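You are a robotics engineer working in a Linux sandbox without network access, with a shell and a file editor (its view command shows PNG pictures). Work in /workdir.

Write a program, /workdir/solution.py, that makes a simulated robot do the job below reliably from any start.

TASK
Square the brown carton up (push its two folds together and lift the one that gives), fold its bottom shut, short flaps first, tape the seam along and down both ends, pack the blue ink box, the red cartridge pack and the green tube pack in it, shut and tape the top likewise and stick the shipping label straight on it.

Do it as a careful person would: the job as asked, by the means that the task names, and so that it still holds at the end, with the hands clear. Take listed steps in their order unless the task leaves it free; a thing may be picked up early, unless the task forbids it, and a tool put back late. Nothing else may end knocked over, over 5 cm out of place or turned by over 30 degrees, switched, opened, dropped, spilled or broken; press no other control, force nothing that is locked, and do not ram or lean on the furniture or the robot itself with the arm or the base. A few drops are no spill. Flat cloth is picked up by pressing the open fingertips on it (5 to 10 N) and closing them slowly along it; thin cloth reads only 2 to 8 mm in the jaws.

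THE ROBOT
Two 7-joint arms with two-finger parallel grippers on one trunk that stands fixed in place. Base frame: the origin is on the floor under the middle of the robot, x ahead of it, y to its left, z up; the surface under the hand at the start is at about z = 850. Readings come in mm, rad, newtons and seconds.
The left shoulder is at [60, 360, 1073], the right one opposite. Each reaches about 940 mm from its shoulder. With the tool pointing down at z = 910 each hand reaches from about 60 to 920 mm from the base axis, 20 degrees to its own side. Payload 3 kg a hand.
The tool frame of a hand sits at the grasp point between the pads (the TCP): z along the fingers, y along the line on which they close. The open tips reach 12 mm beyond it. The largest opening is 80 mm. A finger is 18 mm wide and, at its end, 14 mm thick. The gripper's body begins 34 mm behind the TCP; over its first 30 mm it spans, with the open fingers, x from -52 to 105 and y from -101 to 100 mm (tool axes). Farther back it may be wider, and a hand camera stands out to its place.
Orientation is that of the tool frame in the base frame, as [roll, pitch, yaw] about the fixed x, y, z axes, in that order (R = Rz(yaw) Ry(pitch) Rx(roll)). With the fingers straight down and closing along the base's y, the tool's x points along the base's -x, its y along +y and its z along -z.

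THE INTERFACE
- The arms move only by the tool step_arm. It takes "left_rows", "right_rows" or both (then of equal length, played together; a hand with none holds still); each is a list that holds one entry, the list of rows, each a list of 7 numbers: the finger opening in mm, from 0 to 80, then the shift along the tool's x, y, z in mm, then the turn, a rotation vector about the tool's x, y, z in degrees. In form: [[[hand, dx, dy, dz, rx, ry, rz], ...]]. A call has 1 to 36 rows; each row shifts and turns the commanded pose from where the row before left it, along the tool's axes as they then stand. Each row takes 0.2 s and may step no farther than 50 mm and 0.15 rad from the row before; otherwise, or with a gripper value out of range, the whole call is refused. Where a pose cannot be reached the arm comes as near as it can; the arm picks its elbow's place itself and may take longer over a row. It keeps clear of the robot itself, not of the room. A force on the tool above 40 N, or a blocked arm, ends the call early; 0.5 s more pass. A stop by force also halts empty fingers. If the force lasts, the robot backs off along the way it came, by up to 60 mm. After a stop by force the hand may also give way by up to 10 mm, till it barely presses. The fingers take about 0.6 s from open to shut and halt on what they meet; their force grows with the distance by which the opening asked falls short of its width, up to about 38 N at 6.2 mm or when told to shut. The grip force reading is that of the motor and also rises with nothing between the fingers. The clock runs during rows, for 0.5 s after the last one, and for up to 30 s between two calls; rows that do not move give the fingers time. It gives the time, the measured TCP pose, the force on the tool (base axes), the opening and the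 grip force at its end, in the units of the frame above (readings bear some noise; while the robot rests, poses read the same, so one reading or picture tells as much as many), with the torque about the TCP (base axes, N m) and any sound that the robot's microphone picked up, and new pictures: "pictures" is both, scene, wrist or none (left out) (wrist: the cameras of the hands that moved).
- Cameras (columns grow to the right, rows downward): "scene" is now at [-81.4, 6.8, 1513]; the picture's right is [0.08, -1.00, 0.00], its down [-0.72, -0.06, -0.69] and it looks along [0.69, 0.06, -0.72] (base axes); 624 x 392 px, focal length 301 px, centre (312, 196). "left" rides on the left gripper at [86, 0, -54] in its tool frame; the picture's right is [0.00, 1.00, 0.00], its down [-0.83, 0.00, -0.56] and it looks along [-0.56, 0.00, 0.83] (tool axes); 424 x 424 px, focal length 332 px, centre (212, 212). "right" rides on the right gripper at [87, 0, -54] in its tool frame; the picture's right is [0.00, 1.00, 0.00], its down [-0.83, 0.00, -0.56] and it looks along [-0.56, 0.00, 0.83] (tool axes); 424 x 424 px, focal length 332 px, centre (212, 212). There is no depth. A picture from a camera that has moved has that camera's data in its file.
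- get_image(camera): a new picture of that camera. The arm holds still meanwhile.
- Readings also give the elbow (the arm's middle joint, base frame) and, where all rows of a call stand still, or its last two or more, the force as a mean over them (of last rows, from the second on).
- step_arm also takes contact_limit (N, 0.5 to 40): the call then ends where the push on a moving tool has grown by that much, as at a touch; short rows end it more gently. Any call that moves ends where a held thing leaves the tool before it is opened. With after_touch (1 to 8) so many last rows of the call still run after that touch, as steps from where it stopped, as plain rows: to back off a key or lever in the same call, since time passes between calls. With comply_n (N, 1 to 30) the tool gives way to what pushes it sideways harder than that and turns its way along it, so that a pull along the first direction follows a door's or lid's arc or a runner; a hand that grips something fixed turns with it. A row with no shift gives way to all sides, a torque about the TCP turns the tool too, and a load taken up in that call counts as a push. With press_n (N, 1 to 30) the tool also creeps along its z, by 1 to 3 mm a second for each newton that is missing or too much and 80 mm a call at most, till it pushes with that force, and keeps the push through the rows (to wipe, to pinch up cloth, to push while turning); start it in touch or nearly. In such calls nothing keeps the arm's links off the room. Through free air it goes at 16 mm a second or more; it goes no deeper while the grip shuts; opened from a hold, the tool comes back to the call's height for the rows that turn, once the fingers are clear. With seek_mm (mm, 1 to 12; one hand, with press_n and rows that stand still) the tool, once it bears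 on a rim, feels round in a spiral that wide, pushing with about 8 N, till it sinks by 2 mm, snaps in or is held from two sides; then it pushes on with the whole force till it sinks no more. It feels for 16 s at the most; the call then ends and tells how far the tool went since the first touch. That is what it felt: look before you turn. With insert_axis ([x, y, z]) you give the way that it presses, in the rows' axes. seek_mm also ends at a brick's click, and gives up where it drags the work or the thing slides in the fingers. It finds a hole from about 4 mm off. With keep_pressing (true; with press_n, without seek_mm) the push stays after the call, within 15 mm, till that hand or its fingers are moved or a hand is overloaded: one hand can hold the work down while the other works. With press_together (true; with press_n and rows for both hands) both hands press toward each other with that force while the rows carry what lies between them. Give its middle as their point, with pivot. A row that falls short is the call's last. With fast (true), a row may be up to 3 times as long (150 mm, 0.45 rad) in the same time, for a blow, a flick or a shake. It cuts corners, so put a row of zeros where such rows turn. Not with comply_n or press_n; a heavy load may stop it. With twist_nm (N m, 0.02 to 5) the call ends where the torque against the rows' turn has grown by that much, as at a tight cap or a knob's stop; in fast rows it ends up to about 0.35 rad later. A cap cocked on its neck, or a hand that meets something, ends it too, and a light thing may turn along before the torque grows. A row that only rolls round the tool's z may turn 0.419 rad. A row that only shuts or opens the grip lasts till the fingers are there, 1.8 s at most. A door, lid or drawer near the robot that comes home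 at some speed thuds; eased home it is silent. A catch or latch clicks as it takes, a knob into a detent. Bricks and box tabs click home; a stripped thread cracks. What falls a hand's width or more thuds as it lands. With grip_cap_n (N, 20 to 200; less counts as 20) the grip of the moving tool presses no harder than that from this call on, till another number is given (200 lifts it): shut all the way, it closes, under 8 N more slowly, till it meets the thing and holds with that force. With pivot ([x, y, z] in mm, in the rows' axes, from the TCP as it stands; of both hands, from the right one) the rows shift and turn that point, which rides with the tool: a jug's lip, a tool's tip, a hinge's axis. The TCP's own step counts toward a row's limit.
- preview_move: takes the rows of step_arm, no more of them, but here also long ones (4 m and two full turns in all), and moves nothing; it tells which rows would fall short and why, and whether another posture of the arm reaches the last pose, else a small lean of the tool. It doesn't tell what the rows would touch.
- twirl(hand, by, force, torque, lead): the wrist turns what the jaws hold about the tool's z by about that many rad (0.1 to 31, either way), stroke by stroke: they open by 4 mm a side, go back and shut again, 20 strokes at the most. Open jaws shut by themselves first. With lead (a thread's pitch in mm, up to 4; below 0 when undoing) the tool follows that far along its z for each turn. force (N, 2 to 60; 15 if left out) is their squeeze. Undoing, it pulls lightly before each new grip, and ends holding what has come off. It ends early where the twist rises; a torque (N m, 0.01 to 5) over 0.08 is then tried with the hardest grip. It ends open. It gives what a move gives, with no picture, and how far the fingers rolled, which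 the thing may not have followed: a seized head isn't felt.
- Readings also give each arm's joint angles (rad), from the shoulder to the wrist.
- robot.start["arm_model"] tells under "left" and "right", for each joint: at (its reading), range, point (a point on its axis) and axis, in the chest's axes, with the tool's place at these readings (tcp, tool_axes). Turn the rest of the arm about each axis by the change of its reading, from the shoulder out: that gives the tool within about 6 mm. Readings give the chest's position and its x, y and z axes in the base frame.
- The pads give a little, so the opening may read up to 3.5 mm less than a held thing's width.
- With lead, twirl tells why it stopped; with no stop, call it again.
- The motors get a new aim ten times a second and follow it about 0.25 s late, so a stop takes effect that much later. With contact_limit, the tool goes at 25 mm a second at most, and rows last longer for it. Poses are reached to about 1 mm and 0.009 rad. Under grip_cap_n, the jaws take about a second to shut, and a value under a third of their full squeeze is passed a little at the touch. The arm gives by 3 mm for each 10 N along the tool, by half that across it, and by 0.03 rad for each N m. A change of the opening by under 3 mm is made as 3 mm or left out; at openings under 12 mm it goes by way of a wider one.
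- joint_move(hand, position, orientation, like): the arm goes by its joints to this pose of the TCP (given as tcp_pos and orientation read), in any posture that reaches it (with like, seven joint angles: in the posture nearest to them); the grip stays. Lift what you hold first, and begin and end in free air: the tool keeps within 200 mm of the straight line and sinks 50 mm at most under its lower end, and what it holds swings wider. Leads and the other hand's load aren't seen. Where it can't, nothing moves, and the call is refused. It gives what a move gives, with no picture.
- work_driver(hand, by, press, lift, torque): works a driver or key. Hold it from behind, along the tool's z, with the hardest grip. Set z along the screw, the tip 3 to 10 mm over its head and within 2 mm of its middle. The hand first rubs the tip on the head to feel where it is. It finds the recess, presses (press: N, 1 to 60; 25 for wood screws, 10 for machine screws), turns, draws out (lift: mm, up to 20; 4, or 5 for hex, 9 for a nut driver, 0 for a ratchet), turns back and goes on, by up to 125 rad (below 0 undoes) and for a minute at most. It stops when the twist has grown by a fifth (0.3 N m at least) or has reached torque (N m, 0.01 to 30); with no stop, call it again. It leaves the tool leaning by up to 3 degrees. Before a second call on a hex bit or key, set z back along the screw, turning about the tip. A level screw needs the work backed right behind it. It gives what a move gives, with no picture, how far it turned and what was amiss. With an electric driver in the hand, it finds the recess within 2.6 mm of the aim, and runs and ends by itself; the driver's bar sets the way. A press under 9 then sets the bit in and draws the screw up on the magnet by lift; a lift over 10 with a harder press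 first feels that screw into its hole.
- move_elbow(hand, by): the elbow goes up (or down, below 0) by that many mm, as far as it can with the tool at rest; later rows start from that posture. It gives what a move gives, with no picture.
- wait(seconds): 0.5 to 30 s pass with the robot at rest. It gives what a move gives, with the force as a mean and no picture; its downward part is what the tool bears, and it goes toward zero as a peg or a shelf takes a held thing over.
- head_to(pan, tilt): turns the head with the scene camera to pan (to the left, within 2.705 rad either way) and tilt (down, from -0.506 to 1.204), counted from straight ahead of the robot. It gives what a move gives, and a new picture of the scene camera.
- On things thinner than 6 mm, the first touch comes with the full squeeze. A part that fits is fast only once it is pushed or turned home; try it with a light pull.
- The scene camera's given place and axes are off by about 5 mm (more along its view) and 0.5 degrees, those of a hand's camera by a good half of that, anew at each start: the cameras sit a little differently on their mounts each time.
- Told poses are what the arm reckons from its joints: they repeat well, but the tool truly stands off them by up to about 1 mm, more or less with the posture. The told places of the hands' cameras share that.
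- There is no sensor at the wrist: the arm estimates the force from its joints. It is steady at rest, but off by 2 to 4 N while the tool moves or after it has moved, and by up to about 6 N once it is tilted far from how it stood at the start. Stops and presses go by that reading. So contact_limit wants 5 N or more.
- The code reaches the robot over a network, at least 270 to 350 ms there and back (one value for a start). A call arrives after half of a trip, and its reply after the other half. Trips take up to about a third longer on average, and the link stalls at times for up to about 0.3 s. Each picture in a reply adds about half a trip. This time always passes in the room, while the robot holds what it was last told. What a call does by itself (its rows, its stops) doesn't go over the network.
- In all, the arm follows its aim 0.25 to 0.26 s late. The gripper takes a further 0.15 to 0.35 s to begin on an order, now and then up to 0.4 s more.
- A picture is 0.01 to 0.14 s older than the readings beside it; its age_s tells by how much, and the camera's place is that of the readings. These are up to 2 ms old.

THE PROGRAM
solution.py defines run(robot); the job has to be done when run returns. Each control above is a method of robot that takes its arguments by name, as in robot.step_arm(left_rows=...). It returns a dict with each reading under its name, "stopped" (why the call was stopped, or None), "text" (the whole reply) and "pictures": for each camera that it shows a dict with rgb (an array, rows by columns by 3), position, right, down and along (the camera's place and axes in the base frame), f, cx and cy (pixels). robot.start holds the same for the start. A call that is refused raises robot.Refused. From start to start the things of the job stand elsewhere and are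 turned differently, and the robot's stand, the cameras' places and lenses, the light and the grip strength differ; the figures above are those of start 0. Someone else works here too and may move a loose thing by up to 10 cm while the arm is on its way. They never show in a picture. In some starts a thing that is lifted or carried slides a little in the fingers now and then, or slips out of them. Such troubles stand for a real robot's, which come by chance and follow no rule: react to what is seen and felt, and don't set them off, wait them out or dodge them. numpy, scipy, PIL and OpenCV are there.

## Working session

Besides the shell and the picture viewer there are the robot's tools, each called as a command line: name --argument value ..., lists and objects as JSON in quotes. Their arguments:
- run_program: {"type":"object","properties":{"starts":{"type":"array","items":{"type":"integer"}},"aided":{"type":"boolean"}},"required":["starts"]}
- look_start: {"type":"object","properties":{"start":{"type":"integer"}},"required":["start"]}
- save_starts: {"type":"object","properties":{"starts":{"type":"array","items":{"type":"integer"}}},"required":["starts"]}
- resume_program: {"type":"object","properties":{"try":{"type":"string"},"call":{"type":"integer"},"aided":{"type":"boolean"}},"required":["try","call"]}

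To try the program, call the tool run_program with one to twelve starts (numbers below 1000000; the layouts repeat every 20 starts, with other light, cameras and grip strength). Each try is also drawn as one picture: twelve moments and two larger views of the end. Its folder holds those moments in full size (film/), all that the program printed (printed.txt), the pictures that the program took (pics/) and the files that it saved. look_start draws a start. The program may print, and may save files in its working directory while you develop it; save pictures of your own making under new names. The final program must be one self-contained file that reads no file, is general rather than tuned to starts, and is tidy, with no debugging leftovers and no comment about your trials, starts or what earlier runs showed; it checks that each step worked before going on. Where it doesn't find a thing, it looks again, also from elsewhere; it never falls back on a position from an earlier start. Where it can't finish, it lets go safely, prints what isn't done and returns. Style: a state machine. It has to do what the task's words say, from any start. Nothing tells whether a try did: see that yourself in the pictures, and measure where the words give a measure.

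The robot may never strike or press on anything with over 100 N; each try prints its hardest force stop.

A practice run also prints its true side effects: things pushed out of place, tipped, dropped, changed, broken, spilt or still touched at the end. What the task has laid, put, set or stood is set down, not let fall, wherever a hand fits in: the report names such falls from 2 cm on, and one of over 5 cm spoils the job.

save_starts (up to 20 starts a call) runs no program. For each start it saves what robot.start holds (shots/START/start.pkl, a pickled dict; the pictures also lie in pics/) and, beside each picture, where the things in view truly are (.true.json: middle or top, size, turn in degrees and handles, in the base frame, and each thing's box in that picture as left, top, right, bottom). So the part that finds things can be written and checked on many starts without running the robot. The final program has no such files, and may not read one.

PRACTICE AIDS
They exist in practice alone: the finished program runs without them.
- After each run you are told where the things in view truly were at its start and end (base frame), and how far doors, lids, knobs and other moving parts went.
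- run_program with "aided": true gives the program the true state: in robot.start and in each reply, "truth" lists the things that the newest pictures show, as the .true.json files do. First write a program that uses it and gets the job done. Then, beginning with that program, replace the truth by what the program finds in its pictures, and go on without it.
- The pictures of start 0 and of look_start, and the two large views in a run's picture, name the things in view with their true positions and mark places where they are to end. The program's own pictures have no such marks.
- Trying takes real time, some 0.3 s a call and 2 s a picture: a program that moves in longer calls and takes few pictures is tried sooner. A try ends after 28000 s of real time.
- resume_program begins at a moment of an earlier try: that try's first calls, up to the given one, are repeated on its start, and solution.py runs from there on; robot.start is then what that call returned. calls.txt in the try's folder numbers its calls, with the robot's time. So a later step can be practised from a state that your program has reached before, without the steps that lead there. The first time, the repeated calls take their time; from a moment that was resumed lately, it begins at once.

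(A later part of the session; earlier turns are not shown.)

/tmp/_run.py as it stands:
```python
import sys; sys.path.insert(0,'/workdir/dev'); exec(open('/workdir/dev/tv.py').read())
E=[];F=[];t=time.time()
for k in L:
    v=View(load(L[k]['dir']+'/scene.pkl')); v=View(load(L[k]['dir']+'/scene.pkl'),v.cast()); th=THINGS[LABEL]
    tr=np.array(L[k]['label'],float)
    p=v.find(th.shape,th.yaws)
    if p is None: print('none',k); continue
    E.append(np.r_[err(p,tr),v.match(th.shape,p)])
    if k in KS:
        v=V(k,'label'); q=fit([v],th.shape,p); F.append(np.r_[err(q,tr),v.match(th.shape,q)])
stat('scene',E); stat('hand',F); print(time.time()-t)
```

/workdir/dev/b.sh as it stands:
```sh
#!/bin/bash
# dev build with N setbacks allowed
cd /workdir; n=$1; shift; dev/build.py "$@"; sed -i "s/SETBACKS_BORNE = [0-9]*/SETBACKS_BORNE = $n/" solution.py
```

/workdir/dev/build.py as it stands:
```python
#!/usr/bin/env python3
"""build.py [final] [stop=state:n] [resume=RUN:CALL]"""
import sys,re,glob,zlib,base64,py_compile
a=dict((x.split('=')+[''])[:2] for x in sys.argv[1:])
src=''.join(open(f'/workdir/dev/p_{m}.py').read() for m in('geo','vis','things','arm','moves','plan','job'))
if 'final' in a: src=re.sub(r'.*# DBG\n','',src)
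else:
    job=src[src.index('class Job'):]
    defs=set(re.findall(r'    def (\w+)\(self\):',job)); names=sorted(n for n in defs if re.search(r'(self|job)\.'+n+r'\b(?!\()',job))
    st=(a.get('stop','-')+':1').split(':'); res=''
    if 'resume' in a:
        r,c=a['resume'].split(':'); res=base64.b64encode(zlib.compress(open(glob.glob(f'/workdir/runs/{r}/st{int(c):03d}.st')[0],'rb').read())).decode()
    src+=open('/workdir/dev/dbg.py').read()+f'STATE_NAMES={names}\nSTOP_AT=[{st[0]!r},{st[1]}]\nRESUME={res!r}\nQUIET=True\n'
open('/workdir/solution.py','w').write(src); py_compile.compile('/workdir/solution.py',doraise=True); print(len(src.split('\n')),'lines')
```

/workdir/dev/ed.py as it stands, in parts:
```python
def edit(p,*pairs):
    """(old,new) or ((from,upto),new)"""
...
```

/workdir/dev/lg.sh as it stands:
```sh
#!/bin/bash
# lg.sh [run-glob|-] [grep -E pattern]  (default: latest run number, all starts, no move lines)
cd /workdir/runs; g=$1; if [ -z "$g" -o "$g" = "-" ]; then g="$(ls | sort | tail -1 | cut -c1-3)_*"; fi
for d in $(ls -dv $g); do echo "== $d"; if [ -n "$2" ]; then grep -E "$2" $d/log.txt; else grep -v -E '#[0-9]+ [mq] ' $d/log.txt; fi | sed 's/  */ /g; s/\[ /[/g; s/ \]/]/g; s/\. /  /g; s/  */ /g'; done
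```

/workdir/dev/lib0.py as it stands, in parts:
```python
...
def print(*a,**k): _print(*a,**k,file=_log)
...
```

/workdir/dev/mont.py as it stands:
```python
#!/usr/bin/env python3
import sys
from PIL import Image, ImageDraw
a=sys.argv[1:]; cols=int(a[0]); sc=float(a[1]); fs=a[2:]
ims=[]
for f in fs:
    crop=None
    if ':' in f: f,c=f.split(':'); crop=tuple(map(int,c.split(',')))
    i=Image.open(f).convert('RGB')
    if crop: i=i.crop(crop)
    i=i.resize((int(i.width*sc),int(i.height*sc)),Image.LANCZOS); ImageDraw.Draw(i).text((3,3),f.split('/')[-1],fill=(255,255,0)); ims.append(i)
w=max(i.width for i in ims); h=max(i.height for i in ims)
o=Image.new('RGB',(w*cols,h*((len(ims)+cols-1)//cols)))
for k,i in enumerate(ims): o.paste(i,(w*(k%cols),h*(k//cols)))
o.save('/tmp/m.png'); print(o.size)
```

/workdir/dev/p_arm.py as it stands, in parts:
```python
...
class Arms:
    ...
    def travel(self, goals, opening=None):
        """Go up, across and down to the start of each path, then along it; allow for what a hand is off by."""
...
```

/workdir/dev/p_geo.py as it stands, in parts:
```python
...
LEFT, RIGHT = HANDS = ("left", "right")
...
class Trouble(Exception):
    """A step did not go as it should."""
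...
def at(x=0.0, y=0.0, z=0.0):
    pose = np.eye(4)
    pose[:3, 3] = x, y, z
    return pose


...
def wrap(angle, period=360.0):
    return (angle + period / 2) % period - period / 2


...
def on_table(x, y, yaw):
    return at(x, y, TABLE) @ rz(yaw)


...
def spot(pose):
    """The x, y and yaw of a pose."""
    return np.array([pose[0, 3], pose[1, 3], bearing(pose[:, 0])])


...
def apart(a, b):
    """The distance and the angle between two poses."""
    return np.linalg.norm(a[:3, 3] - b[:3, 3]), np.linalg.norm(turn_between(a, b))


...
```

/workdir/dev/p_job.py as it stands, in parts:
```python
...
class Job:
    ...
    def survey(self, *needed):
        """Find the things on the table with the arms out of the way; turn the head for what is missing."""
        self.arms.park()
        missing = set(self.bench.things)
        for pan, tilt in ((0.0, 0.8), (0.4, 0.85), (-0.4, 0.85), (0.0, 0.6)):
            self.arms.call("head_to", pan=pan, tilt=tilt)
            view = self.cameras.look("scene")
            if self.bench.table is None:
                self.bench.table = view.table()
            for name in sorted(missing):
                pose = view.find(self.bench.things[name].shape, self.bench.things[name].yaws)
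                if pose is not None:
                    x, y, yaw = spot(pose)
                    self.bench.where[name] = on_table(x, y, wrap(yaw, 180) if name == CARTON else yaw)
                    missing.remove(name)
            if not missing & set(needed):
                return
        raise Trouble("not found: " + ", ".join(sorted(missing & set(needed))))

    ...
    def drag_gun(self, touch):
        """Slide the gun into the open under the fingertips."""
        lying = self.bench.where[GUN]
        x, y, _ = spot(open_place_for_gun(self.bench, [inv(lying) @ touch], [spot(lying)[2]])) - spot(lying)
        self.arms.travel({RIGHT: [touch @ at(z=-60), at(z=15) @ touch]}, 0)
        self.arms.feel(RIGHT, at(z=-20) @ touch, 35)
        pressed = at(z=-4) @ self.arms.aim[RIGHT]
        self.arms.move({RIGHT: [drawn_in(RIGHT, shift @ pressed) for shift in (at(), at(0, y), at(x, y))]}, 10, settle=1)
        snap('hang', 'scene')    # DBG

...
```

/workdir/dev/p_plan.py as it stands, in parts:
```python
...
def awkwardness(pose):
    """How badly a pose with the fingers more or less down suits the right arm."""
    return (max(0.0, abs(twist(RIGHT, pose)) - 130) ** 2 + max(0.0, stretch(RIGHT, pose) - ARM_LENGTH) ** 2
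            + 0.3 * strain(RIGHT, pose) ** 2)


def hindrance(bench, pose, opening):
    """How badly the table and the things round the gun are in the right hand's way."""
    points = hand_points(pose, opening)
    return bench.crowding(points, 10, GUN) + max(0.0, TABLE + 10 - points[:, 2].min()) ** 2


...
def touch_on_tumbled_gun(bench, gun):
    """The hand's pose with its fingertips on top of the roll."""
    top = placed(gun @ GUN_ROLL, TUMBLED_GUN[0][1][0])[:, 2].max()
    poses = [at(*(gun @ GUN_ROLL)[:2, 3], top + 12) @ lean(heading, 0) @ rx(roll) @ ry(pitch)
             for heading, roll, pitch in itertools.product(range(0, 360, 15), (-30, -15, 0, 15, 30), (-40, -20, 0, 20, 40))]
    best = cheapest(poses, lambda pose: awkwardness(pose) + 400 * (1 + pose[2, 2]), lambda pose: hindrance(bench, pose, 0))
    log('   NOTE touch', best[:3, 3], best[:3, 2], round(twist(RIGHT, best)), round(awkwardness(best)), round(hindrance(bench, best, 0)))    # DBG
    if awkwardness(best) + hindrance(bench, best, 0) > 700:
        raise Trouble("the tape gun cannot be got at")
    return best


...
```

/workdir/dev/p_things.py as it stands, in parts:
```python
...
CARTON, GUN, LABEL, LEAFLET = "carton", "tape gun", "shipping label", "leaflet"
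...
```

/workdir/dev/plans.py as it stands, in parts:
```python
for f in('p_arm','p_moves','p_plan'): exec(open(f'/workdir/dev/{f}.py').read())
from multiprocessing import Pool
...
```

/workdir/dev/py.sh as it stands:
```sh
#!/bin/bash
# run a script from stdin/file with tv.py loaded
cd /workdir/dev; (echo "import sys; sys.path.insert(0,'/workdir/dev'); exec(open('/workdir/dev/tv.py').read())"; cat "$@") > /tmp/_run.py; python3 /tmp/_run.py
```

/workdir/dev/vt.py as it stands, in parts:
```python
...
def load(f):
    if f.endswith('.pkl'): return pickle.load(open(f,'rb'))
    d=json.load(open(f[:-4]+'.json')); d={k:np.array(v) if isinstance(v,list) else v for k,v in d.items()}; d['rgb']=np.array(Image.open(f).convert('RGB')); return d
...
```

```bash
cd /workdir && dev/lg.sh - '.' | grep -v -E ' q [lr]| m l' | cut -c1-160 | sed -n '7,60p'
```

```text
 #93 m r[599.8 -129.6 1248.7] F[2.6 -0.6 -1.8] g80.1
 #95 m r[659.8 -380.3 1201.3] F[-0.4 -0.3 -0.3] g80.1
 NOTE tumbled 96 [843 -110.3 880.] [-1 -0.2 0.] [0 -0.1 1.] [[845.0, -107.0, 881.0]]
 NOTE grip [0 1 0.] [882.8 -101.4 884.4] [0.2 0.2 -1.] 131 1803 16122
 NOTE touch [726.3 -163.7 921.1] [0 0 -1.] -61 0 0
 #97 m r[725.8 -164.8 935.7] F[1.5 -0.5 -0.3] g0.0
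 #98 T stopped in row 6 (right hand): the force on the tool changed by as much as was asked; the commanded pose now lies on the row's line, as far along as the 
 #98 m r[725.9 -164.7 921.] F[0.1 -1 -0.6] g0.0
 #99 m r[543 -317.2 919.7] F[3.1 -0.9 3.5] g0.0
 #100 m r[533 -317.1 919.7] F[3.5 -2.8 5.3] g0.0
 #101 q snap hang 101s
AGAIN the tape gun did not lie ready
RECOVER #101 t272
 #103 m r[531.2 -315.3 1150.] F[-0.2 0.3 -1.3] g0.0
 #104 m r[419.7 -430.2 1200.] F[0.3 -1.5 -1.1] g0.0
FETCH_GUN #106 t279
 #109 sight carton [555.8 12.1 -6.8] err [1.3 -0.4 -0.4] fit [95 95] 51 fbf=51 bbf=51 bw=90 lbf=87 rbf=87 lw=90 rw=90 ftf=1 btf=1 
 #111 m r[420.3 -430.2 1200.3] F[0 -0.9 -0.7] g79.5
 #113 m r[399.5 -330.4 1249.6] F[1.6 0.3 -1.9] g79.5
 #115 m r[598.8 -129.3 1250.] F[-0.1 -0.8 -0.9] g79.5
 #117 m r[660.4 -379.2 1199.2] F[1.4 -0.6 -0.1] g79.5
 NOTE tumbled 118 [649.1 -259.5 878.7] [-1 -0.2 -0.] [0 -0 1.] [[653.0, -256.0, 879.0]]
 #119 m r[420.4 -429.9 1200.] F[1 -1 -0.6] g79.5
 #120 m r[619.9 -265.7 991.1] F[1.2 -0.6 0.4] g79.5
 #121 sight tape gun [650.9 -256.8 -165.8] err [-2.1 -0.8 0.2] fit [81] 0.0 
 place_for_gun [650.9 -256.8 -165.8] 0.0s
 #122 m r[595.1 -270.9 918.3] F[-0.5 -1.9 0.] g49.6
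 #123 m r[595.2 -270.7 882.3] F[1.6 0 0.3] g49.6
 #124 m r[595.2 -270.7 882.5] F[2.1 -0.2 0.] g21.8
 #125 m r[595.8 -270.8 981.7] F[1.3 -0.6 -4.8] g21.8
 #126 m r[568.6 -357.7 906.7] F[0.3 -0.4 -4.7] g21.8
 #127 m r[569 -356.5 882.5] F[0.4 -0.5 -4.1] g21.8
 #128 m r[568.8 -356.6 882.6] F[0.8 -0.7 -2.] g49.8
 #129 m r[570.3 -357.9 1150.2] F[0.4 -1.3 -0.5] g49.8
 #130 m r[420 -429.8 1200.3] F[0.5 -1.7 -1.3] g49.8
INSPECT_SEAM #130 t356
END #130 t356
```

```bash
cd /workdir; dev/b.sh 6 resume=067_start48:84 stop=turn_over:1
```

```text
1723 lines
```

resume_program --try "067_start48" --call 84 --aided true

```text
start 48: the program ran to its end; ended at 624 s after 164 calls; force stops 0; side effects: none; picture: runs/074_start48/film.png
truly, at the start (base frame, mm): brown carton middle [540.0, -37.0, 852.0], turned -69.0 degrees; blue ink box middle [592.0, 147.0, 872.0], turned 19.0 degrees; brown carton inside top [496.0, -55.0, 928.0], turned -69.0 degrees; red cartridge pack middle [510.0, 265.0, 867.0], turned -87.0 degrees; green tube pack middle [647.0, 235.0, 863.0], turned 3.0 degrees; shipping label middle [559.0, -632.0, 925.0], turned -75.0 degrees; brown carton back bottom flap middle [510.0, -210.0, 861.0], turned to 0.0 degrees (shut 90.0, open 0.0); brown carton back wall middle [595.0, -177.0, 861.0], turned to 178.0 degrees (shut 90.0, open 0.0); brown carton front bottom flap middle [455.0, -71.0, 852.0], turned to 0.0 degrees (shut 90.0, open 0.0); brown carton left bottom flap middle [446.0, -36.0, 858.0], turned to 0.0 degrees (shut 90.0, open 0.0); brown carton left top flap middle [609.0, 27.0, 858.0], turned to 0.0 degrees (shut 90.0, open 0.0); brown carton left wall middle [528.0, -5.0, 858.0], turned to 2.0 degrees (shut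 90.0, open 0.0); brown carton back top flap middle [680.0, -144.0, 861.0], turned to 0.0 degrees (shut 90.0, open 0.0); brown carton front top flap middle [625.0, -4.0, 852.0], turned to 0.0 degrees (shut 90.0, open 0.0); red tape gun middle [682.0, -398.0, 879.0], turned -7.0 degrees
truly, at the end (base frame, mm): brown carton middle [560.0, 96.0, 979.0], turned 178.0 degrees; blue ink box middle [592.0, 147.0, 872.0], turned 19.0 degrees; brown carton inside top [557.0, 19.0, 1026.0], turned 178.0 degrees; red cartridge pack middle [510.0, 265.0, 867.0], turned -87.0 degrees; green tube pack middle [647.0, 235.0, 863.0], turned 3.0 degrees; shipping label middle [559.0, -632.0, 925.0], turned -75.0 degrees; brown carton front bottom flap middle [559.0, 57.0, 1032.0], turned to 90.1 degrees (shut 90.0, open 0.0); brown carton back bottom flap middle [550.0, -19.0, 1032.0], turned to 89.9 degrees (shut 90.0, open 0.0); brown carton back wall middle [549.0, -58.0, 979.0], turned to 92.3 degrees (shut 90.0, open 0.0); brown carton left bottom flap middle [628.0, 18.0, 1028.0], turned to 89.8 degrees (shut 90.0, open 0.0); brown carton right bottom flap middle [481.0, 20.0, 1028.0], turned to 89.8 degrees (shut 90.0, open 0.0); brown carton right wall middle [443.0, 23.0, 979.0], turned to 87.7 degrees (shut 90.0, open 0.0); brown carton left wall middle [666.0, 15.0, 979.0], turned to 87.7 degrees (shut 90.0, open 0.0); brown carton front top flap middle [560.0, 95.0, 888.0], turned to 0.9 degrees (shut 90.0, open 0.0); brown carton back top flap middle [549.0, -57.0, 888.0], turned to 0.5 degrees (shut 90.0, open 0.0); brown carton right top flap middle [443.0, 23.0, 892.0], turned to -0.0 degrees (shut 90.0, open 0.0)
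truly, parts that move: brown carton back bottom flap turns from 90 (shut) to 0 (open) degrees: 0 at the start, 0 to 90.3 on the way, 89.9 at the end; brown carton back wall turns from 90 (shut) to 0 (open) degrees: 178 at the start, 90.9 to 178 on the way, 92.3 at the end; brown carton front bottom flap turns from 90 (shut) to 0 (open) degrees: 0 at the start, 0 to 90.3 on the way, 90.1 at the end; brown carton left bottom flap turns from 90 (shut) to 0 (open) degrees: 0 at the start, 0 to 90 on the way, 89.8 at the end; brown carton left top flap turns from 90 (shut) to 0 (open) degrees: 0 at the start, 0 to 0 on the way, 0 at the end; brown carton left wall turns from 90 (shut) to 0 (open) degrees: 2 at the start, 2 to 89.1 on the way, 87.7 at the end; brown carton back top flap turns from 90 (shut) to 0 (open) degrees: 0 at the start, -0.2 to 1.7 on the way, 0.5 at the end; brown carton front top flap turns from 90 (shut) to 0 (open) degrees: 0 at the start, 0 to 1.6 on the way, 0.9 at the end
Could not yet shut and tape its bottom: the tape gun did not lie ready.
Could not yet shut and tape its bottom: the tape gun did not lie ready.
Could not yet shut and tape its bottom: the seam is not taped.
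```

```bash
cd /workdir && dev/lg.sh - | grep -v 'heard: rip' | cut -c1-160 | head -70
```

```text
== 074_start48
RECOVER #84 t208
FETCH_GUN #87 t211
 #90 sight carton [553.7 17.9 -3.2] err [-0.3 -1.6 -0.9] fit [80 96] 51 bbf=52 fbf=52 bw=92 rbf=89 lbf=89 lw=88 rw=88 ftf=2 
 NOTE tumbled 99 [801.6 6.9 863.] [0.1 -1 0.1] [0 -0.1 -1.] [[800.0, 13.0, 871.0]]
 NOTE grip [0 1 0.] [797.1 47.7 862.9] [0 0.1 -1.] 24 3203 616
 NOTE touch [790.1 -120.2 920.1] [0.2 -0.1 -1.] -6 0 0
 #101 T stopped in row 5 (right hand): the force on the tool changed by as much as was asked; the commanded pose now lies on the row's line, as far along as the
AGAIN the tape gun did not lie ready
RECOVER #104 t270
FETCH_GUN #109 t277
 #112 sight carton [552.9 18.1 -3.] err [-1.1 -1.4 -0.7] fit [83 97] 51 bbf=52 fbf=52 bw=92 rbf=89 lbf=89 lw=88 rw=88 ftf=2 
 NOTE tumbled 121 [524.6 -245.5 873.8] [0.1 -1 0.] [-0.1 -0 -1.] [[528.0, -242.0, 871.0]]
 NOTE grip [0 1 0.] [519.9 -203.7 878.4] [-0.1 -0 -1.] 34 0 0
AGAIN the tape gun did not lie ready
RECOVER #131 t349
FETCH_GUN #136 t356
 #139 sight carton [552.7 18.1 -2.1] err [-1.3 -1.4 0.2] fit [82 97] 51 bbf=52 fbf=52 bw=92 rbf=89 lbf=89 lw=88 rw=88 ftf=2 
 NOTE tumbled 148 [480.2 -350.5 885.2] [0.5 0.8 -0.1] [0 0.1 1.] [[483.0, -354.0, 879.0]]
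 #151 sight tape gun [481.9 -354.7 57.7] err [-1.1 -0.7 0.7] fit [80] 0.0 
 place_for_gun [481.9 -354.7 57.7] 0.0s
INSPECT_SEAM #160 t424
 #163 sight carton [553 17.7 -2.6] err [-1 -1.8 -0.3] fit [83 96] 51 fbf=52 bbf=52 bw=92 lbf=89 rbf=89 rw=88 lw=88 ftf=2 
AGAIN the seam is not taped
SET_FOR_TAPING #168 t439
 #171 sight carton [552.8 18.1 -2.6] err [-1.2 -1.4 -0.3] fit [83 96] 51 fbf=52 bbf=52 bw=92 lbf=89 rbf=89 lw=88 rw=88 ftf=2 
 place_for_taping [552.8 18.1 -2.6] 0.3s
 #176 sight carton [552.9 17.3 -2.6] err [-1.1 -2.2 -0.3] fit [84 95] 51 fbf=52 bbf=52 bw=92 rbf=89 lbf=89 rw=88 lw=88 ftf=2 
FOLD_LONG_FLAPS #176 t452
 #185 sight carton [550.1 15.1 -3.2] err [-3.9 -2.9 -1.2] fit [96] 90 rbf=90 rw=88 bbf=90 fbf=90 bw=92 lbf=90 btf=1 lw=88 
TAKE_GUN #185 t484
 #189 sight tape gun [586 -404 -6.2] err [-1 -0 -0.2] fit [79] 0.0 
 place_for_gun [586 -404 -6.2] 0.0s
 NOTE gun 28.3 [57.6 3.2 0.2] [0 0 3.2]
 NOTE gun 28.0 [57.9 4 -0.] [0 0 1.9]
 NOTE slid -1 0.91
TAPE #199 t510
 NOTE heard [118 -44][118 -14][98 12.][-120 -17][-120 -44] 12 0
 #228 T heard: snap
 NOTE cut -42 heard: snap
RETURN_GUN #230 t587
 NOTE gun 27.6 [55.7 3.6 -0.2] [0 0 2.]
INSPECT_SEAM #240 t609
 #243 sight carton [553.5 17.7 -1.7] err [-1 -1.3 0.4] fit [78 94] 51 fbf=90 bbf=90 bw=92 lbf=90 rbf=90 lw=88 rw=88 ftf=1 
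TURN_OVER #248 t624
END #248 t624
```

```bash
cd /workdir; dev/b.sh 6 resume=069_start57:94 stop=inspect_seam:1
```

```text
1723 lines
```

resume_program --try "069_start57" --call 94 --aided true

```text
start 57: the program ran to its end; ended at 525 s after 105 calls; force stops 0; side effects: none; picture: runs/075_start57/film.png
truly, at the start (base frame, mm): blue ink box middle [341.0, 212.0, 872.0], turned -86.0 degrees; brown carton inside top [350.0, 18.0, 928.0], turned -100.0 degrees; red cartridge pack middle [438.0, 224.0, 867.0], turned -15.0 degrees; green tube pack middle [584.0, 219.0, 863.0], turned -6.0 degrees; shipping label middle [556.0, -546.0, 925.0], turned -91.0 degrees; carton leaflet middle [818.0, -46.0, 983.0], turned -90.0 degrees; red tape gun middle [582.0, -391.0, 879.0], turned 4.0 degrees; brown carton back top flap middle [461.0, -154.0, 861.0], turned to 0.0 degrees (shut 90.0, open 0.0); brown carton left top flap middle [489.0, 30.0, 858.0], turned to 0.0 degrees (shut 90.0, open 0.0); brown carton left wall middle [403.0, 44.0, 858.0], turned to 2.0 degrees (shut 90.0, open 0.0); brown carton back wall middle [371.0, -138.0, 861.0], turned to 178.0 degrees (shut 90.0, open 0.0)
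truly, at the end (base frame, mm): brown carton middle [544.0, 106.0, 979.0], turned 172.0 degrees; blue ink box middle [341.0, 212.0, 872.0], turned -86.0 degrees; brown carton inside top [533.0, 30.0, 1026.0], turned 172.0 degrees; red cartridge pack middle [438.0, 224.0, 867.0], turned -15.0 degrees; green tube pack middle [584.0, 219.0, 863.0], turned -6.0 degrees; shipping label middle [556.0, -546.0, 925.0], turned -91.0 degrees; label feeder middle [582.0, -547.0, 887.0], turned -91.0 degrees; red tape gun middle [583.0, -390.0, 879.0], turned 5.0 degrees; brown carton front bottom flap middle [539.0, 76.0, 1056.0], turned to 51.3 degrees (shut 90.0, open 0.0); brown carton right bottom flap middle [460.0, 40.0, 1030.0], turned to 87.2 degrees (shut 90.0, open 0.0); brown carton right wall middle [422.0, 45.0, 979.0], turned to 89.7 degrees (shut 90.0, open 0.0)
truly, parts that move: brown carton back top flap turns from 90 (shut) to 0 (open) degrees: 0 at the start, -0.2 to 1.4 on the way, -0.2 at the end; brown carton left top flap turns from 90 (shut) to 0 (open) degrees: 0 at the start, 0 to 3.7 on the way, 3.7 at the end; brown carton left wall turns from 90 (shut) to 0 (open) degrees: 2 at the start, 2 to 126.6 on the way, 89.7 at the end; brown carton back wall turns from 90 (shut) to 0 (open) degrees: 178 at the start, 53.4 to 178 on the way, 90.3 at the end; brown carton left bottom flap turns from 90 (shut) to 0 (open) degrees: 0 at the start, 0 to 89.8 on the way, 87.2 at the end; brown carton back bottom flap turns from 90 (shut) to 0 (open) degrees: 0 at the start, 0 to 90.1 on the way, 51.6 at the end; brown carton front bottom flap turns from 90 (shut) to 0 (open) degrees: 0 at the start, 0 to 90.1 on the way, 51.3 at the end; brown carton right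 bottom flap turns from 90 (shut) to 0 (open) degrees: 87.2 at the start, 87.2 to 87.2 on the way, 87.2 at the end
Could not yet shut and tape its bottom: the tape gun did not lie ready.
Could not yet shut and tape its bottom: the tape gun did not lie ready.
Could not yet shut and tape its bottom: stopped in row 30 (right hand): the held thing left the tool; the commanded pose is now the measured one.
```

```bash
cd /workdir && dev/lg.sh - | grep -v -E 'heard: rip|sight carton' | cut -c1-160 | head -70
```

```text
== 075_start57
RECOVER #94 t226
FETCH_GUN #97 t228
 NOTE tumbled 109 [816.8 2.3 843.4] [-0.9 0.4 0.3] [0.3 0.1 0.9] [[666.0, 162.0, 879.0]]
 NOTE grip [0 0 1.] [850.2 -19.3 833.5] [0.6 0.8 -0.3] -101 403 27095
 NOTE touch [698.6 33.3 936.4] [-0.2 0.5 -0.8] 108 0 0
 #111 T stopped in row 7 (right hand): the force on the tool changed by as much as was asked; the commanded pose now lies on the row's line, as far along as the
AGAIN the tape gun did not lie ready
RECOVER #114 t288
FETCH_GUN #119 t299
 NOTE tumbled 131 [716.4 160.8 872.2] [-0.3 -0.9 0.1] [0.1 0.1 1.] [[666.0, 162.0, 879.0]]
 NOTE grip [0 -1 0.] [730.4 199.3 874.] [0 0.2 -1.] -13 5890 118
 NOTE touch [697.6 34 921.] [-0.2 0.5 -0.8] 108 0 0
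 #133 T stopped in row 4 (right hand): the force on the tool changed by as much as was asked; the commanded pose now lies on the row's line, as far along as the
AGAIN the tape gun did not lie ready
RECOVER #136 t356
FETCH_GUN #141 t366
 NOTE tumbled 153 [605.4 -195.9 888.] [0.1 -1 -0.1] [0 -0.1 1.] [[607.0, -193.0, 879.0]]
 NOTE grip [0 -1 0.] [602 -154.8 897.6] [-0 0.1 -1.] 31 0 0
 #160 T stopped in row 30 (right hand): the held thing left the tool; the commanded pose is now the measured one
TROUBLE fetch_gun stopped in row 30 (right hand): the held thing left the tool; the commanded pose is now the measured one
 S bw=90 bbf=52 rw=90 rbf=87 lbf=87 ltf=4 
AGAIN stopped in row 30 (right hand): the held thing left the tool; the commanded pose is now the measured one
RECOVER #161 t436
FETCH_GUN #166 t446
 NOTE tumbled 178 [445.2 -276.2 882.2] [1 -0.1 -0.1] [0.1 -0.1 1.] [[442.0, -279.0, 879.0]]
 #181 sight tape gun [441.8 -278.8 -4.4] err [-0.2 0.2 -0.4] fit [81] 0.0 
 place_for_gun [441.8 -278.8 -4.4] 0.0s
 #190 sight tape gun [490.3 -385.2 4.6] err [0.3 0.8 -0.4] fit [81] 0.0 
 #197 sight tape gun [492.6 -414.3 5.] err [0.6 0.7 -0.] fit [81] 0.0 
INSPECT_SEAM #199 t525
END #199 t525
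```

```bash
cd /workdir && dev/lg.sh - '#(15[4-9]|160|11[0-3]|13[2-5]) m' | cut -c1-160; dev/mont.py 3 0.8 runs/075_start57/c107r.png runs/075_start57/c129r.png runs/075_start57/c131r.png runs/075_start57/c136s.png runs/075_start57/c159s.png runs/075_start57/c161s.png
```

```text
== 075_start57
 #110 m r[698.3 35.3 952.9] F[-2.3 -0.7 -0.1] g0.0
 #111 m r[698 34.8 931.8] F[-2.6 -0.6 3.2] g0.0
 #112 m r[640.7 -254.4 927.3] F[-1.3 -0.1 1.7] g0.0
 #113 m r[503.9 -255 929.5] F[-0.4 0.9 -0.3] g0.0
 #132 m r[694.8 33.3 934.8] F[-1.7 0.6 1.6] g0.0
 #133 m r[696.7 33.7 927.] F[-0.7 0.3 1.2] g0.0
 #134 m r[697.6 -309.5 927.1] F[-1.3 5 12.4] g0.0
 #135 m r[636.2 -322.7 926.9] F[3.6 0.8 17.7] g0.0
 #154 m r[601.3 -160.7 946.5] F[0.4 0.7 2.3] g79.5
 #155 m r[601.6 -155.3 898.] F[-0.1 0.6 1.7] g79.5
 #156 m r[601.5 -155.5 898.2] F[-0.8 0.4 1.8] g22.1
 #157 m r[603 -154.8 1208.1] F[-1.3 -1.3 -4.1] g21.8
 #158 m r[615.4 -280.2 1174.4] F[-0.6 -1.2 -3.2] g21.8
 #160 m r[412.1 -280.6 939.1] F[0.2 -0.3 1.] g11.6
(1497, 678)
```

View /tmp/m.png

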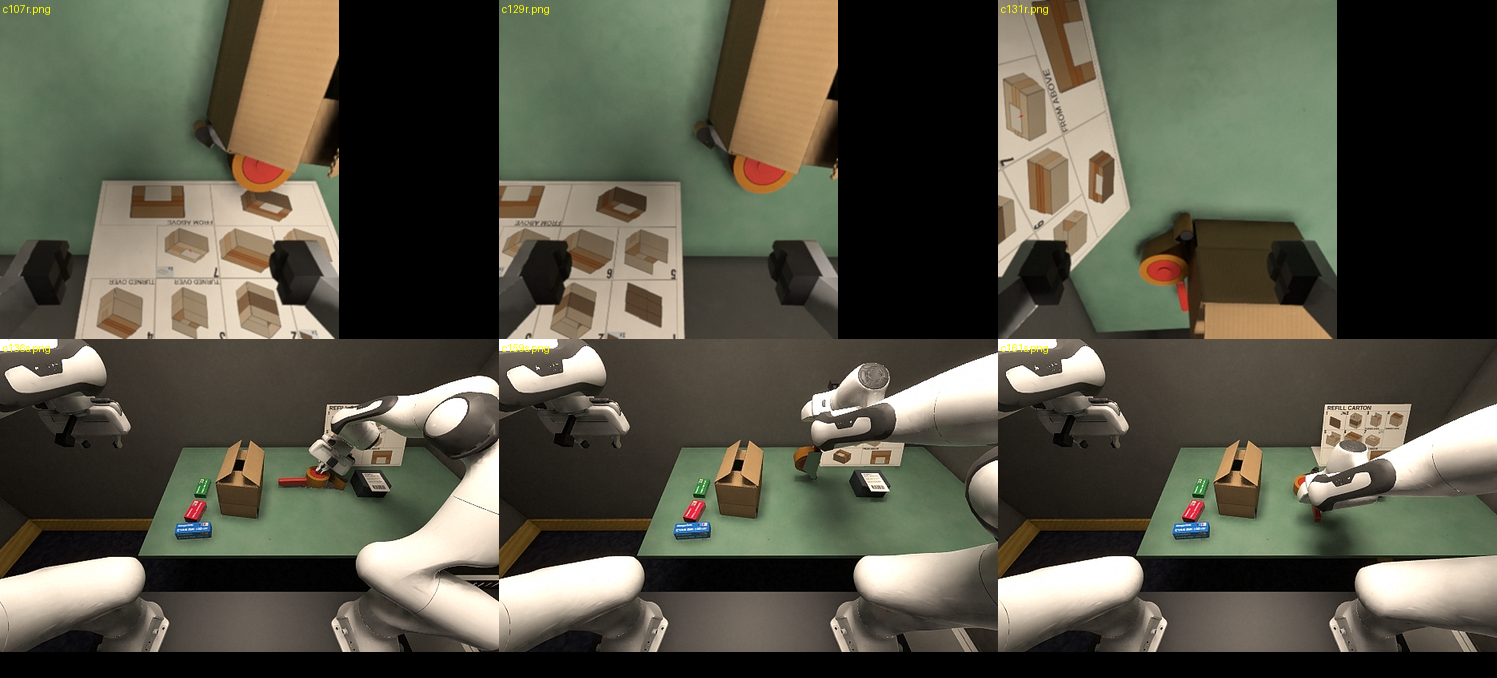

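```bash
cd /workdir; cat > /tmp/a.py <<'EOF'
import pickle,glob
for f in ['069_start57/st058.st','069_start57/st094.st','075_start57/st097.st','075_start57/st119.st','075_start57/st141.st','074_start48/st087.st','074_start48/st109.st','074_start48/st136.st','067_start48/st058.st','073_start59/st084.st','073_start59/st106.st','068_start59/st055.st']:
    s=pickle.load(open('/workdir/runs/'+f,'rb')); w=s[8]
    print(f, {k[:7]:spot(v).round(0).tolist() for k,v in w.items() if k in (LEAFLET,LABEL)})
for k in (17,8,19): print(k, L[k]['leaf'], L[k]['label'])
EOF
dev/py.sh /tmp/a.py
```

```text
069_start57/st058.st {'leaflet': [747.0, -46.0, -0.0], 'shippin': [573.0, -553.0, -2.0]}
069_start57/st094.st {'leaflet': [747.0, -46.0, -0.0], 'shippin': [573.0, -553.0, -2.0]}
075_start57/st097.st {'leaflet': [800.0, -52.0, -1.0], 'shippin': [572.0, -552.0, -1.0]}
075_start57/st119.st {'leaflet': [784.0, -322.0, -0.0], 'shippin': [575.0, -554.0, -2.0]}
075_start57/st141.st {'leaflet': [789.0, -594.0, 3.0], 'shippin': [573.0, -553.0, -2.0]}
074_start48/st087.st {'leaflet': [882.0, -68.0, -5.0], 'shippin': [555.0, -613.0, 16.0]}
074_start48/st109.st {'leaflet': [879.0, -68.0, -5.0], 'shippin': [554.0, -613.0, 17.0]}
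074_start48/st136.st {'leaflet': [879.0, -68.0, -5.0], 'shippin': [556.0, -613.0, 16.0]}
067_start48/st058.st {'leaflet': [872.0, -72.0, -3.0], 'shippin': [555.0, -613.0, 16.0]}
073_start59/st084.st {'leaflet': [792.0, 95.0, -3.0], 'shippin': [602.0, -539.0, -0.0]}
073_start59/st106.st {'leaflet': [792.0, 96.0, -3.0], 'shippin': [603.0, -540.0, 1.0]}
068_start59/st055.st {'leaflet': [785.0, 94.0, -5.0], 'shippin': [602.0, -540.0, -0.0]}
17 [818. -46.   0.] [ 556. -546.   -1.]Traceback (most recent call last):
  File "/tmp/_run.py", line 6, in <module>
    for k in (17,8,19): print(k, L[k]['leaf'], L[k]['label'])
                                 ~~~~^^^^^^^^
KeyError: 'leaf'
```

```bash
cd /workdir && cat > /tmp/ed1.py <<'EOF'
import sys; sys.path.insert(0,'/workdir/dev'); from ed import edit
edit('p_job.py',
 ('''        """Find the things on the table with the arms out of the way; turn the head for what is missing."""
''','''        """Find the things on the table with the arms out of the way; turn the head for a needed one that is missing.

        A thing that is not needed keeps its known pose unless it has clearly moved.
        """
'''),
 ('''                    self.bench.where[name] = on_table(x, y, wrap(yaw, 180) if name == CARTON else yaw)
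''','''                    if name in needed or apart(pose, self.bench.where[name])[0] > 70:
                        self.bench.where[name] = on_table(x, y, wrap(yaw, 180) if name == CARTON else yaw)
'''),
 ('''        self.arms.travel({RIGHT: [touch @ at(z=-60), at(z=15) @ touch]}, 0)
''','''        shifts = at(), at(0, y / 2), at(0, y), at(x, y)
        if awkwardness(touch) + max(hindrance(self.bench, shift @ touch, 0) for shift in shifts) > 700:
            raise Trouble("the tape gun cannot be got at")
        self.arms.travel({RIGHT: [at(z=15) @ touch]}, 0)
'''),
 ('''for shift in (at(), at(0, y), at(x, y))]''','''for shift in shifts]'''))
edit('p_plan.py',
 ('''    if awkwardness(best) + hindrance(bench, best, 0) > 700:
        raise Trouble("the tape gun cannot be got at")
''',''))
EOF
python3 /tmp/ed1.py && dev/b.sh 6 resume=069_start57:94 stop=inspect_seam:1
```

```text
1728 lines
```

resume_program --try "069_start57" --call 94 --aided true

```text
start 57: the program ran to its end; ended at 559 s after 120 calls; force stops 0; side effects: none; picture: runs/076_start57/film.png
truly, at the start (base frame, mm): blue ink box middle [341.0, 212.0, 872.0], turned -86.0 degrees; brown carton inside top [350.0, 18.0, 928.0], turned -100.0 degrees; red cartridge pack middle [438.0, 224.0, 867.0], turned -15.0 degrees; green tube pack middle [584.0, 219.0, 863.0], turned -6.0 degrees; shipping label middle [556.0, -546.0, 925.0], turned -91.0 degrees; carton leaflet middle [818.0, -46.0, 983.0], turned -90.0 degrees; red tape gun middle [582.0, -391.0, 879.0], turned 4.0 degrees; brown carton back top flap middle [461.0, -154.0, 861.0], turned to 0.0 degrees (shut 90.0, open 0.0); brown carton left top flap middle [489.0, 30.0, 858.0], turned to 0.0 degrees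 (shut 90.0, open 0.0); brown carton left wall middle [403.0, 44.0, 858.0], turned to 2.0 degrees (shut 90.0, open 0.0); brown carton back wall middle [371.0, -138.0, 861.0], turned to 178.0 degrees (shut 90.0, open 0.0)
truly, at the end (base frame, mm): brown carton middle [381.0, -137.0, 979.0], turned 147.0 degrees; blue ink box middle [341.0, 212.0, 872.0], turned -86.0 degrees; brown carton inside top [339.0, -201.0, 1026.0], turned 147.0 degrees; red cartridge pack middle [438.0, 224.0, 867.0], turned -15.0 degrees; green tube pack middle [584.0, 219.0, 863.0], turned -6.0 degrees; shipping label middle [556.0, -546.0, 925.0], turned -91.0 degrees; brown carton left bottom flap middle [401.0, -241.0, 1030.0], turned to 87.0 degrees (shut 90.0, open 0.0); brown carton back bottom flap middle [313.0, -241.0, 1056.0], turned to 51.1 degrees (shut 90.0, open 0.0); brown carton left wall middle [433.0, -262.0, 979.0], turned to 89.9 degrees (shut 90.0, open 0.0); brown carton back wall middle [297.0, -266.0, 979.0], turned to 90.1 degrees (shut 90.0, open 0.0); brown carton front bottom flap middle [364.0, -162.0, 1056.0], turned to 51.1 degrees (shut 90.0, open 0.0); brown carton right bottom flap middle [277.0, -161.0, 1030.0], turned to 87.0 degrees (shut 90.0, open 0.0); brown carton left top flap middle [431.0, -261.0, 892.0], turned to 3.6 degrees (shut 90.0, open 0.0); label feeder middle [582.0, -547.0, 887.0], turned -91.0 degrees; brown carton back top flap middle [298.0, -265.0, 888.0], turned to 1.2 degrees (shut 90.0, open 0.0); brown carton right wall middle [245.0, -141.0, 979.0], turned to 89.9 degrees (shut 90.0, open 0.0)
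truly, parts that move: brown carton back top flap turns from 90 (shut) to 0 (open) degrees: 0 at the start, -0.4 to 2.4 on the way, 1.2 at the end; brown carton left top flap turns from 90 (shut) to 0 (open) degrees: 0 at the start, 0 to 3.7 on the way, 3.6 at the end; brown carton left wall turns from 90 (shut) to 0 (open) degrees: 2 at the start, 2 to 89.9 on the way, 89.9 at the end; brown carton back wall turns from 90 (shut) to 0 (open) degrees: 178 at the start, 90.1 to 178 on the way, 90.1 at the end; brown carton front bottom flap turns from 90 (shut) to 0 (open) degrees: 51.3 at the start, 51.1 to 56 on the way, 51.1 at the end; brown carton right bottom flap turns from 90 (shut) to 0 (open) degrees: 87.2 at the start, 87 to 87.2 on the way, 87 at the end; brown carton right wall turns from 90 (shut) to 0 (open) degrees: 89.7 at the start, 89.7 to 89.9 on the way, 89.9 at the end; brown carton back bottom flap turns from 90 (shut) to 0 (open) degrees: 51.6 at the start, 51.1 to 54.4 on the way, 51.1 at the end
Could not yet shut and tape its bottom: the tape gun cannot be got at.
Could not yet shut and tape its bottom: the tape gun cannot be got at.
Could not yet shut and tape its bottom: the tape gun cannot be got at.
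Could not yet shut and tape its bottom: the tape gun cannot be got at.
Could not yet shut and tape its bottom: the tape gun did not lie ready.
Could not yet shut and tape its bottom: the tape gun did not lie ready.
```

```bash
cd /workdir && dev/lg.sh - | grep -v -E 'heard: rip|sight carton' | cut -c1-160 | head -40
```

```text
== 076_start57
RECOVER #94 t226
FETCH_GUN #97 t228
 NOTE tumbled 109 [717.4 158.2 865.7] [-0.3 -0.9 0.1] [0.1 0.1 1.] None
 NOTE grip [0 -1 0.] [732 196.5 865.1] [-0 0.1 -1.] -14 7965 4817
 NOTE touch [697.2 32.3 924.2] [-0 0 -1.] 103 33 985
TROUBLE fetch_gun the tape gun cannot be got at
 S fbf=51 bbf=52 bw=90 rbf=87 lbf=87 rw=90 
AGAIN the tape gun cannot be got at
RECOVER #110 t256
FETCH_GUN #114 t273
 NOTE tumbled 126 [717.4 158.4 866.8] [-0.3 -0.9 0.1] [0.1 0.1 1.] None
 NOTE grip [0 -1 0.] [731.9 196.7 866.6] [-0 0.2 -1.] -14 7620 4875
 NOTE touch [697.1 32.3 923.9] [-0 0 -1.] 103 33 1032
TROUBLE fetch_gun the tape gun cannot be got at
 S fbf=51 bbf=52 bw=90 rbf=87 lbf=87 rw=90 
AGAIN the tape gun cannot be got at
RECOVER #127 t300
FETCH_GUN #131 t317
 NOTE tumbled 143 [716.5 158.3 865.2] [-0.3 -0.9 0.1] [0.1 0.1 1.] None
 NOTE grip [0 -1 0.] [730.8 196.7 864.4] [-0 0.1 -1.] -14 8370 4678
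 NOTE touch [697.2 32.3 924.9] [-0 0 -1.] 88 33 883
TROUBLE fetch_gun the tape gun cannot be got at
 S fbf=51 bbf=52 bw=90 rbf=87 lbf=87 rw=90 
AGAIN the tape gun cannot be got at
RECOVER #144 t344
FETCH_GUN #148 t361
 NOTE tumbled 160 [714.4 158.5 864.5] [-0.3 -0.9 0.1] [0.1 0.1 1.] None
 NOTE grip [0 -1 0.] [728.3 197.1 863.3] [-0.1 0.1 -1.] -13 8735 4289
 NOTE touch [697.2 32.3 925.8] [-0 0 -1.] 88 34 750
TROUBLE fetch_gun the tape gun cannot be got at
 S fbf=51 bbf=52 bw=90 rbf=87 lbf=87 rw=90 
AGAIN the tape gun cannot be got at
RECOVER #161 t389
FETCH_GUN #165 t406
 NOTE tumbled 177 [786.5 122.2 858.4] [-0.8 -0.5 0.2] [0.2 0.1 1.] None
 NOTE grip [0 -0 -1.] [817.1 148.4 850.8] [0.7 -0.7 -0.1] -43 22162 17341
 NOTE touch [697.3 32.7 927.4] [-0 0 -1.] 88 37 553
 #179 T the right forearm leant on something, up to 4 N
 #179 T stopped in row 7 (right hand): the force on the tool changed by as much as was asked; the commanded pose now lies on the row's line, as far along as the
```

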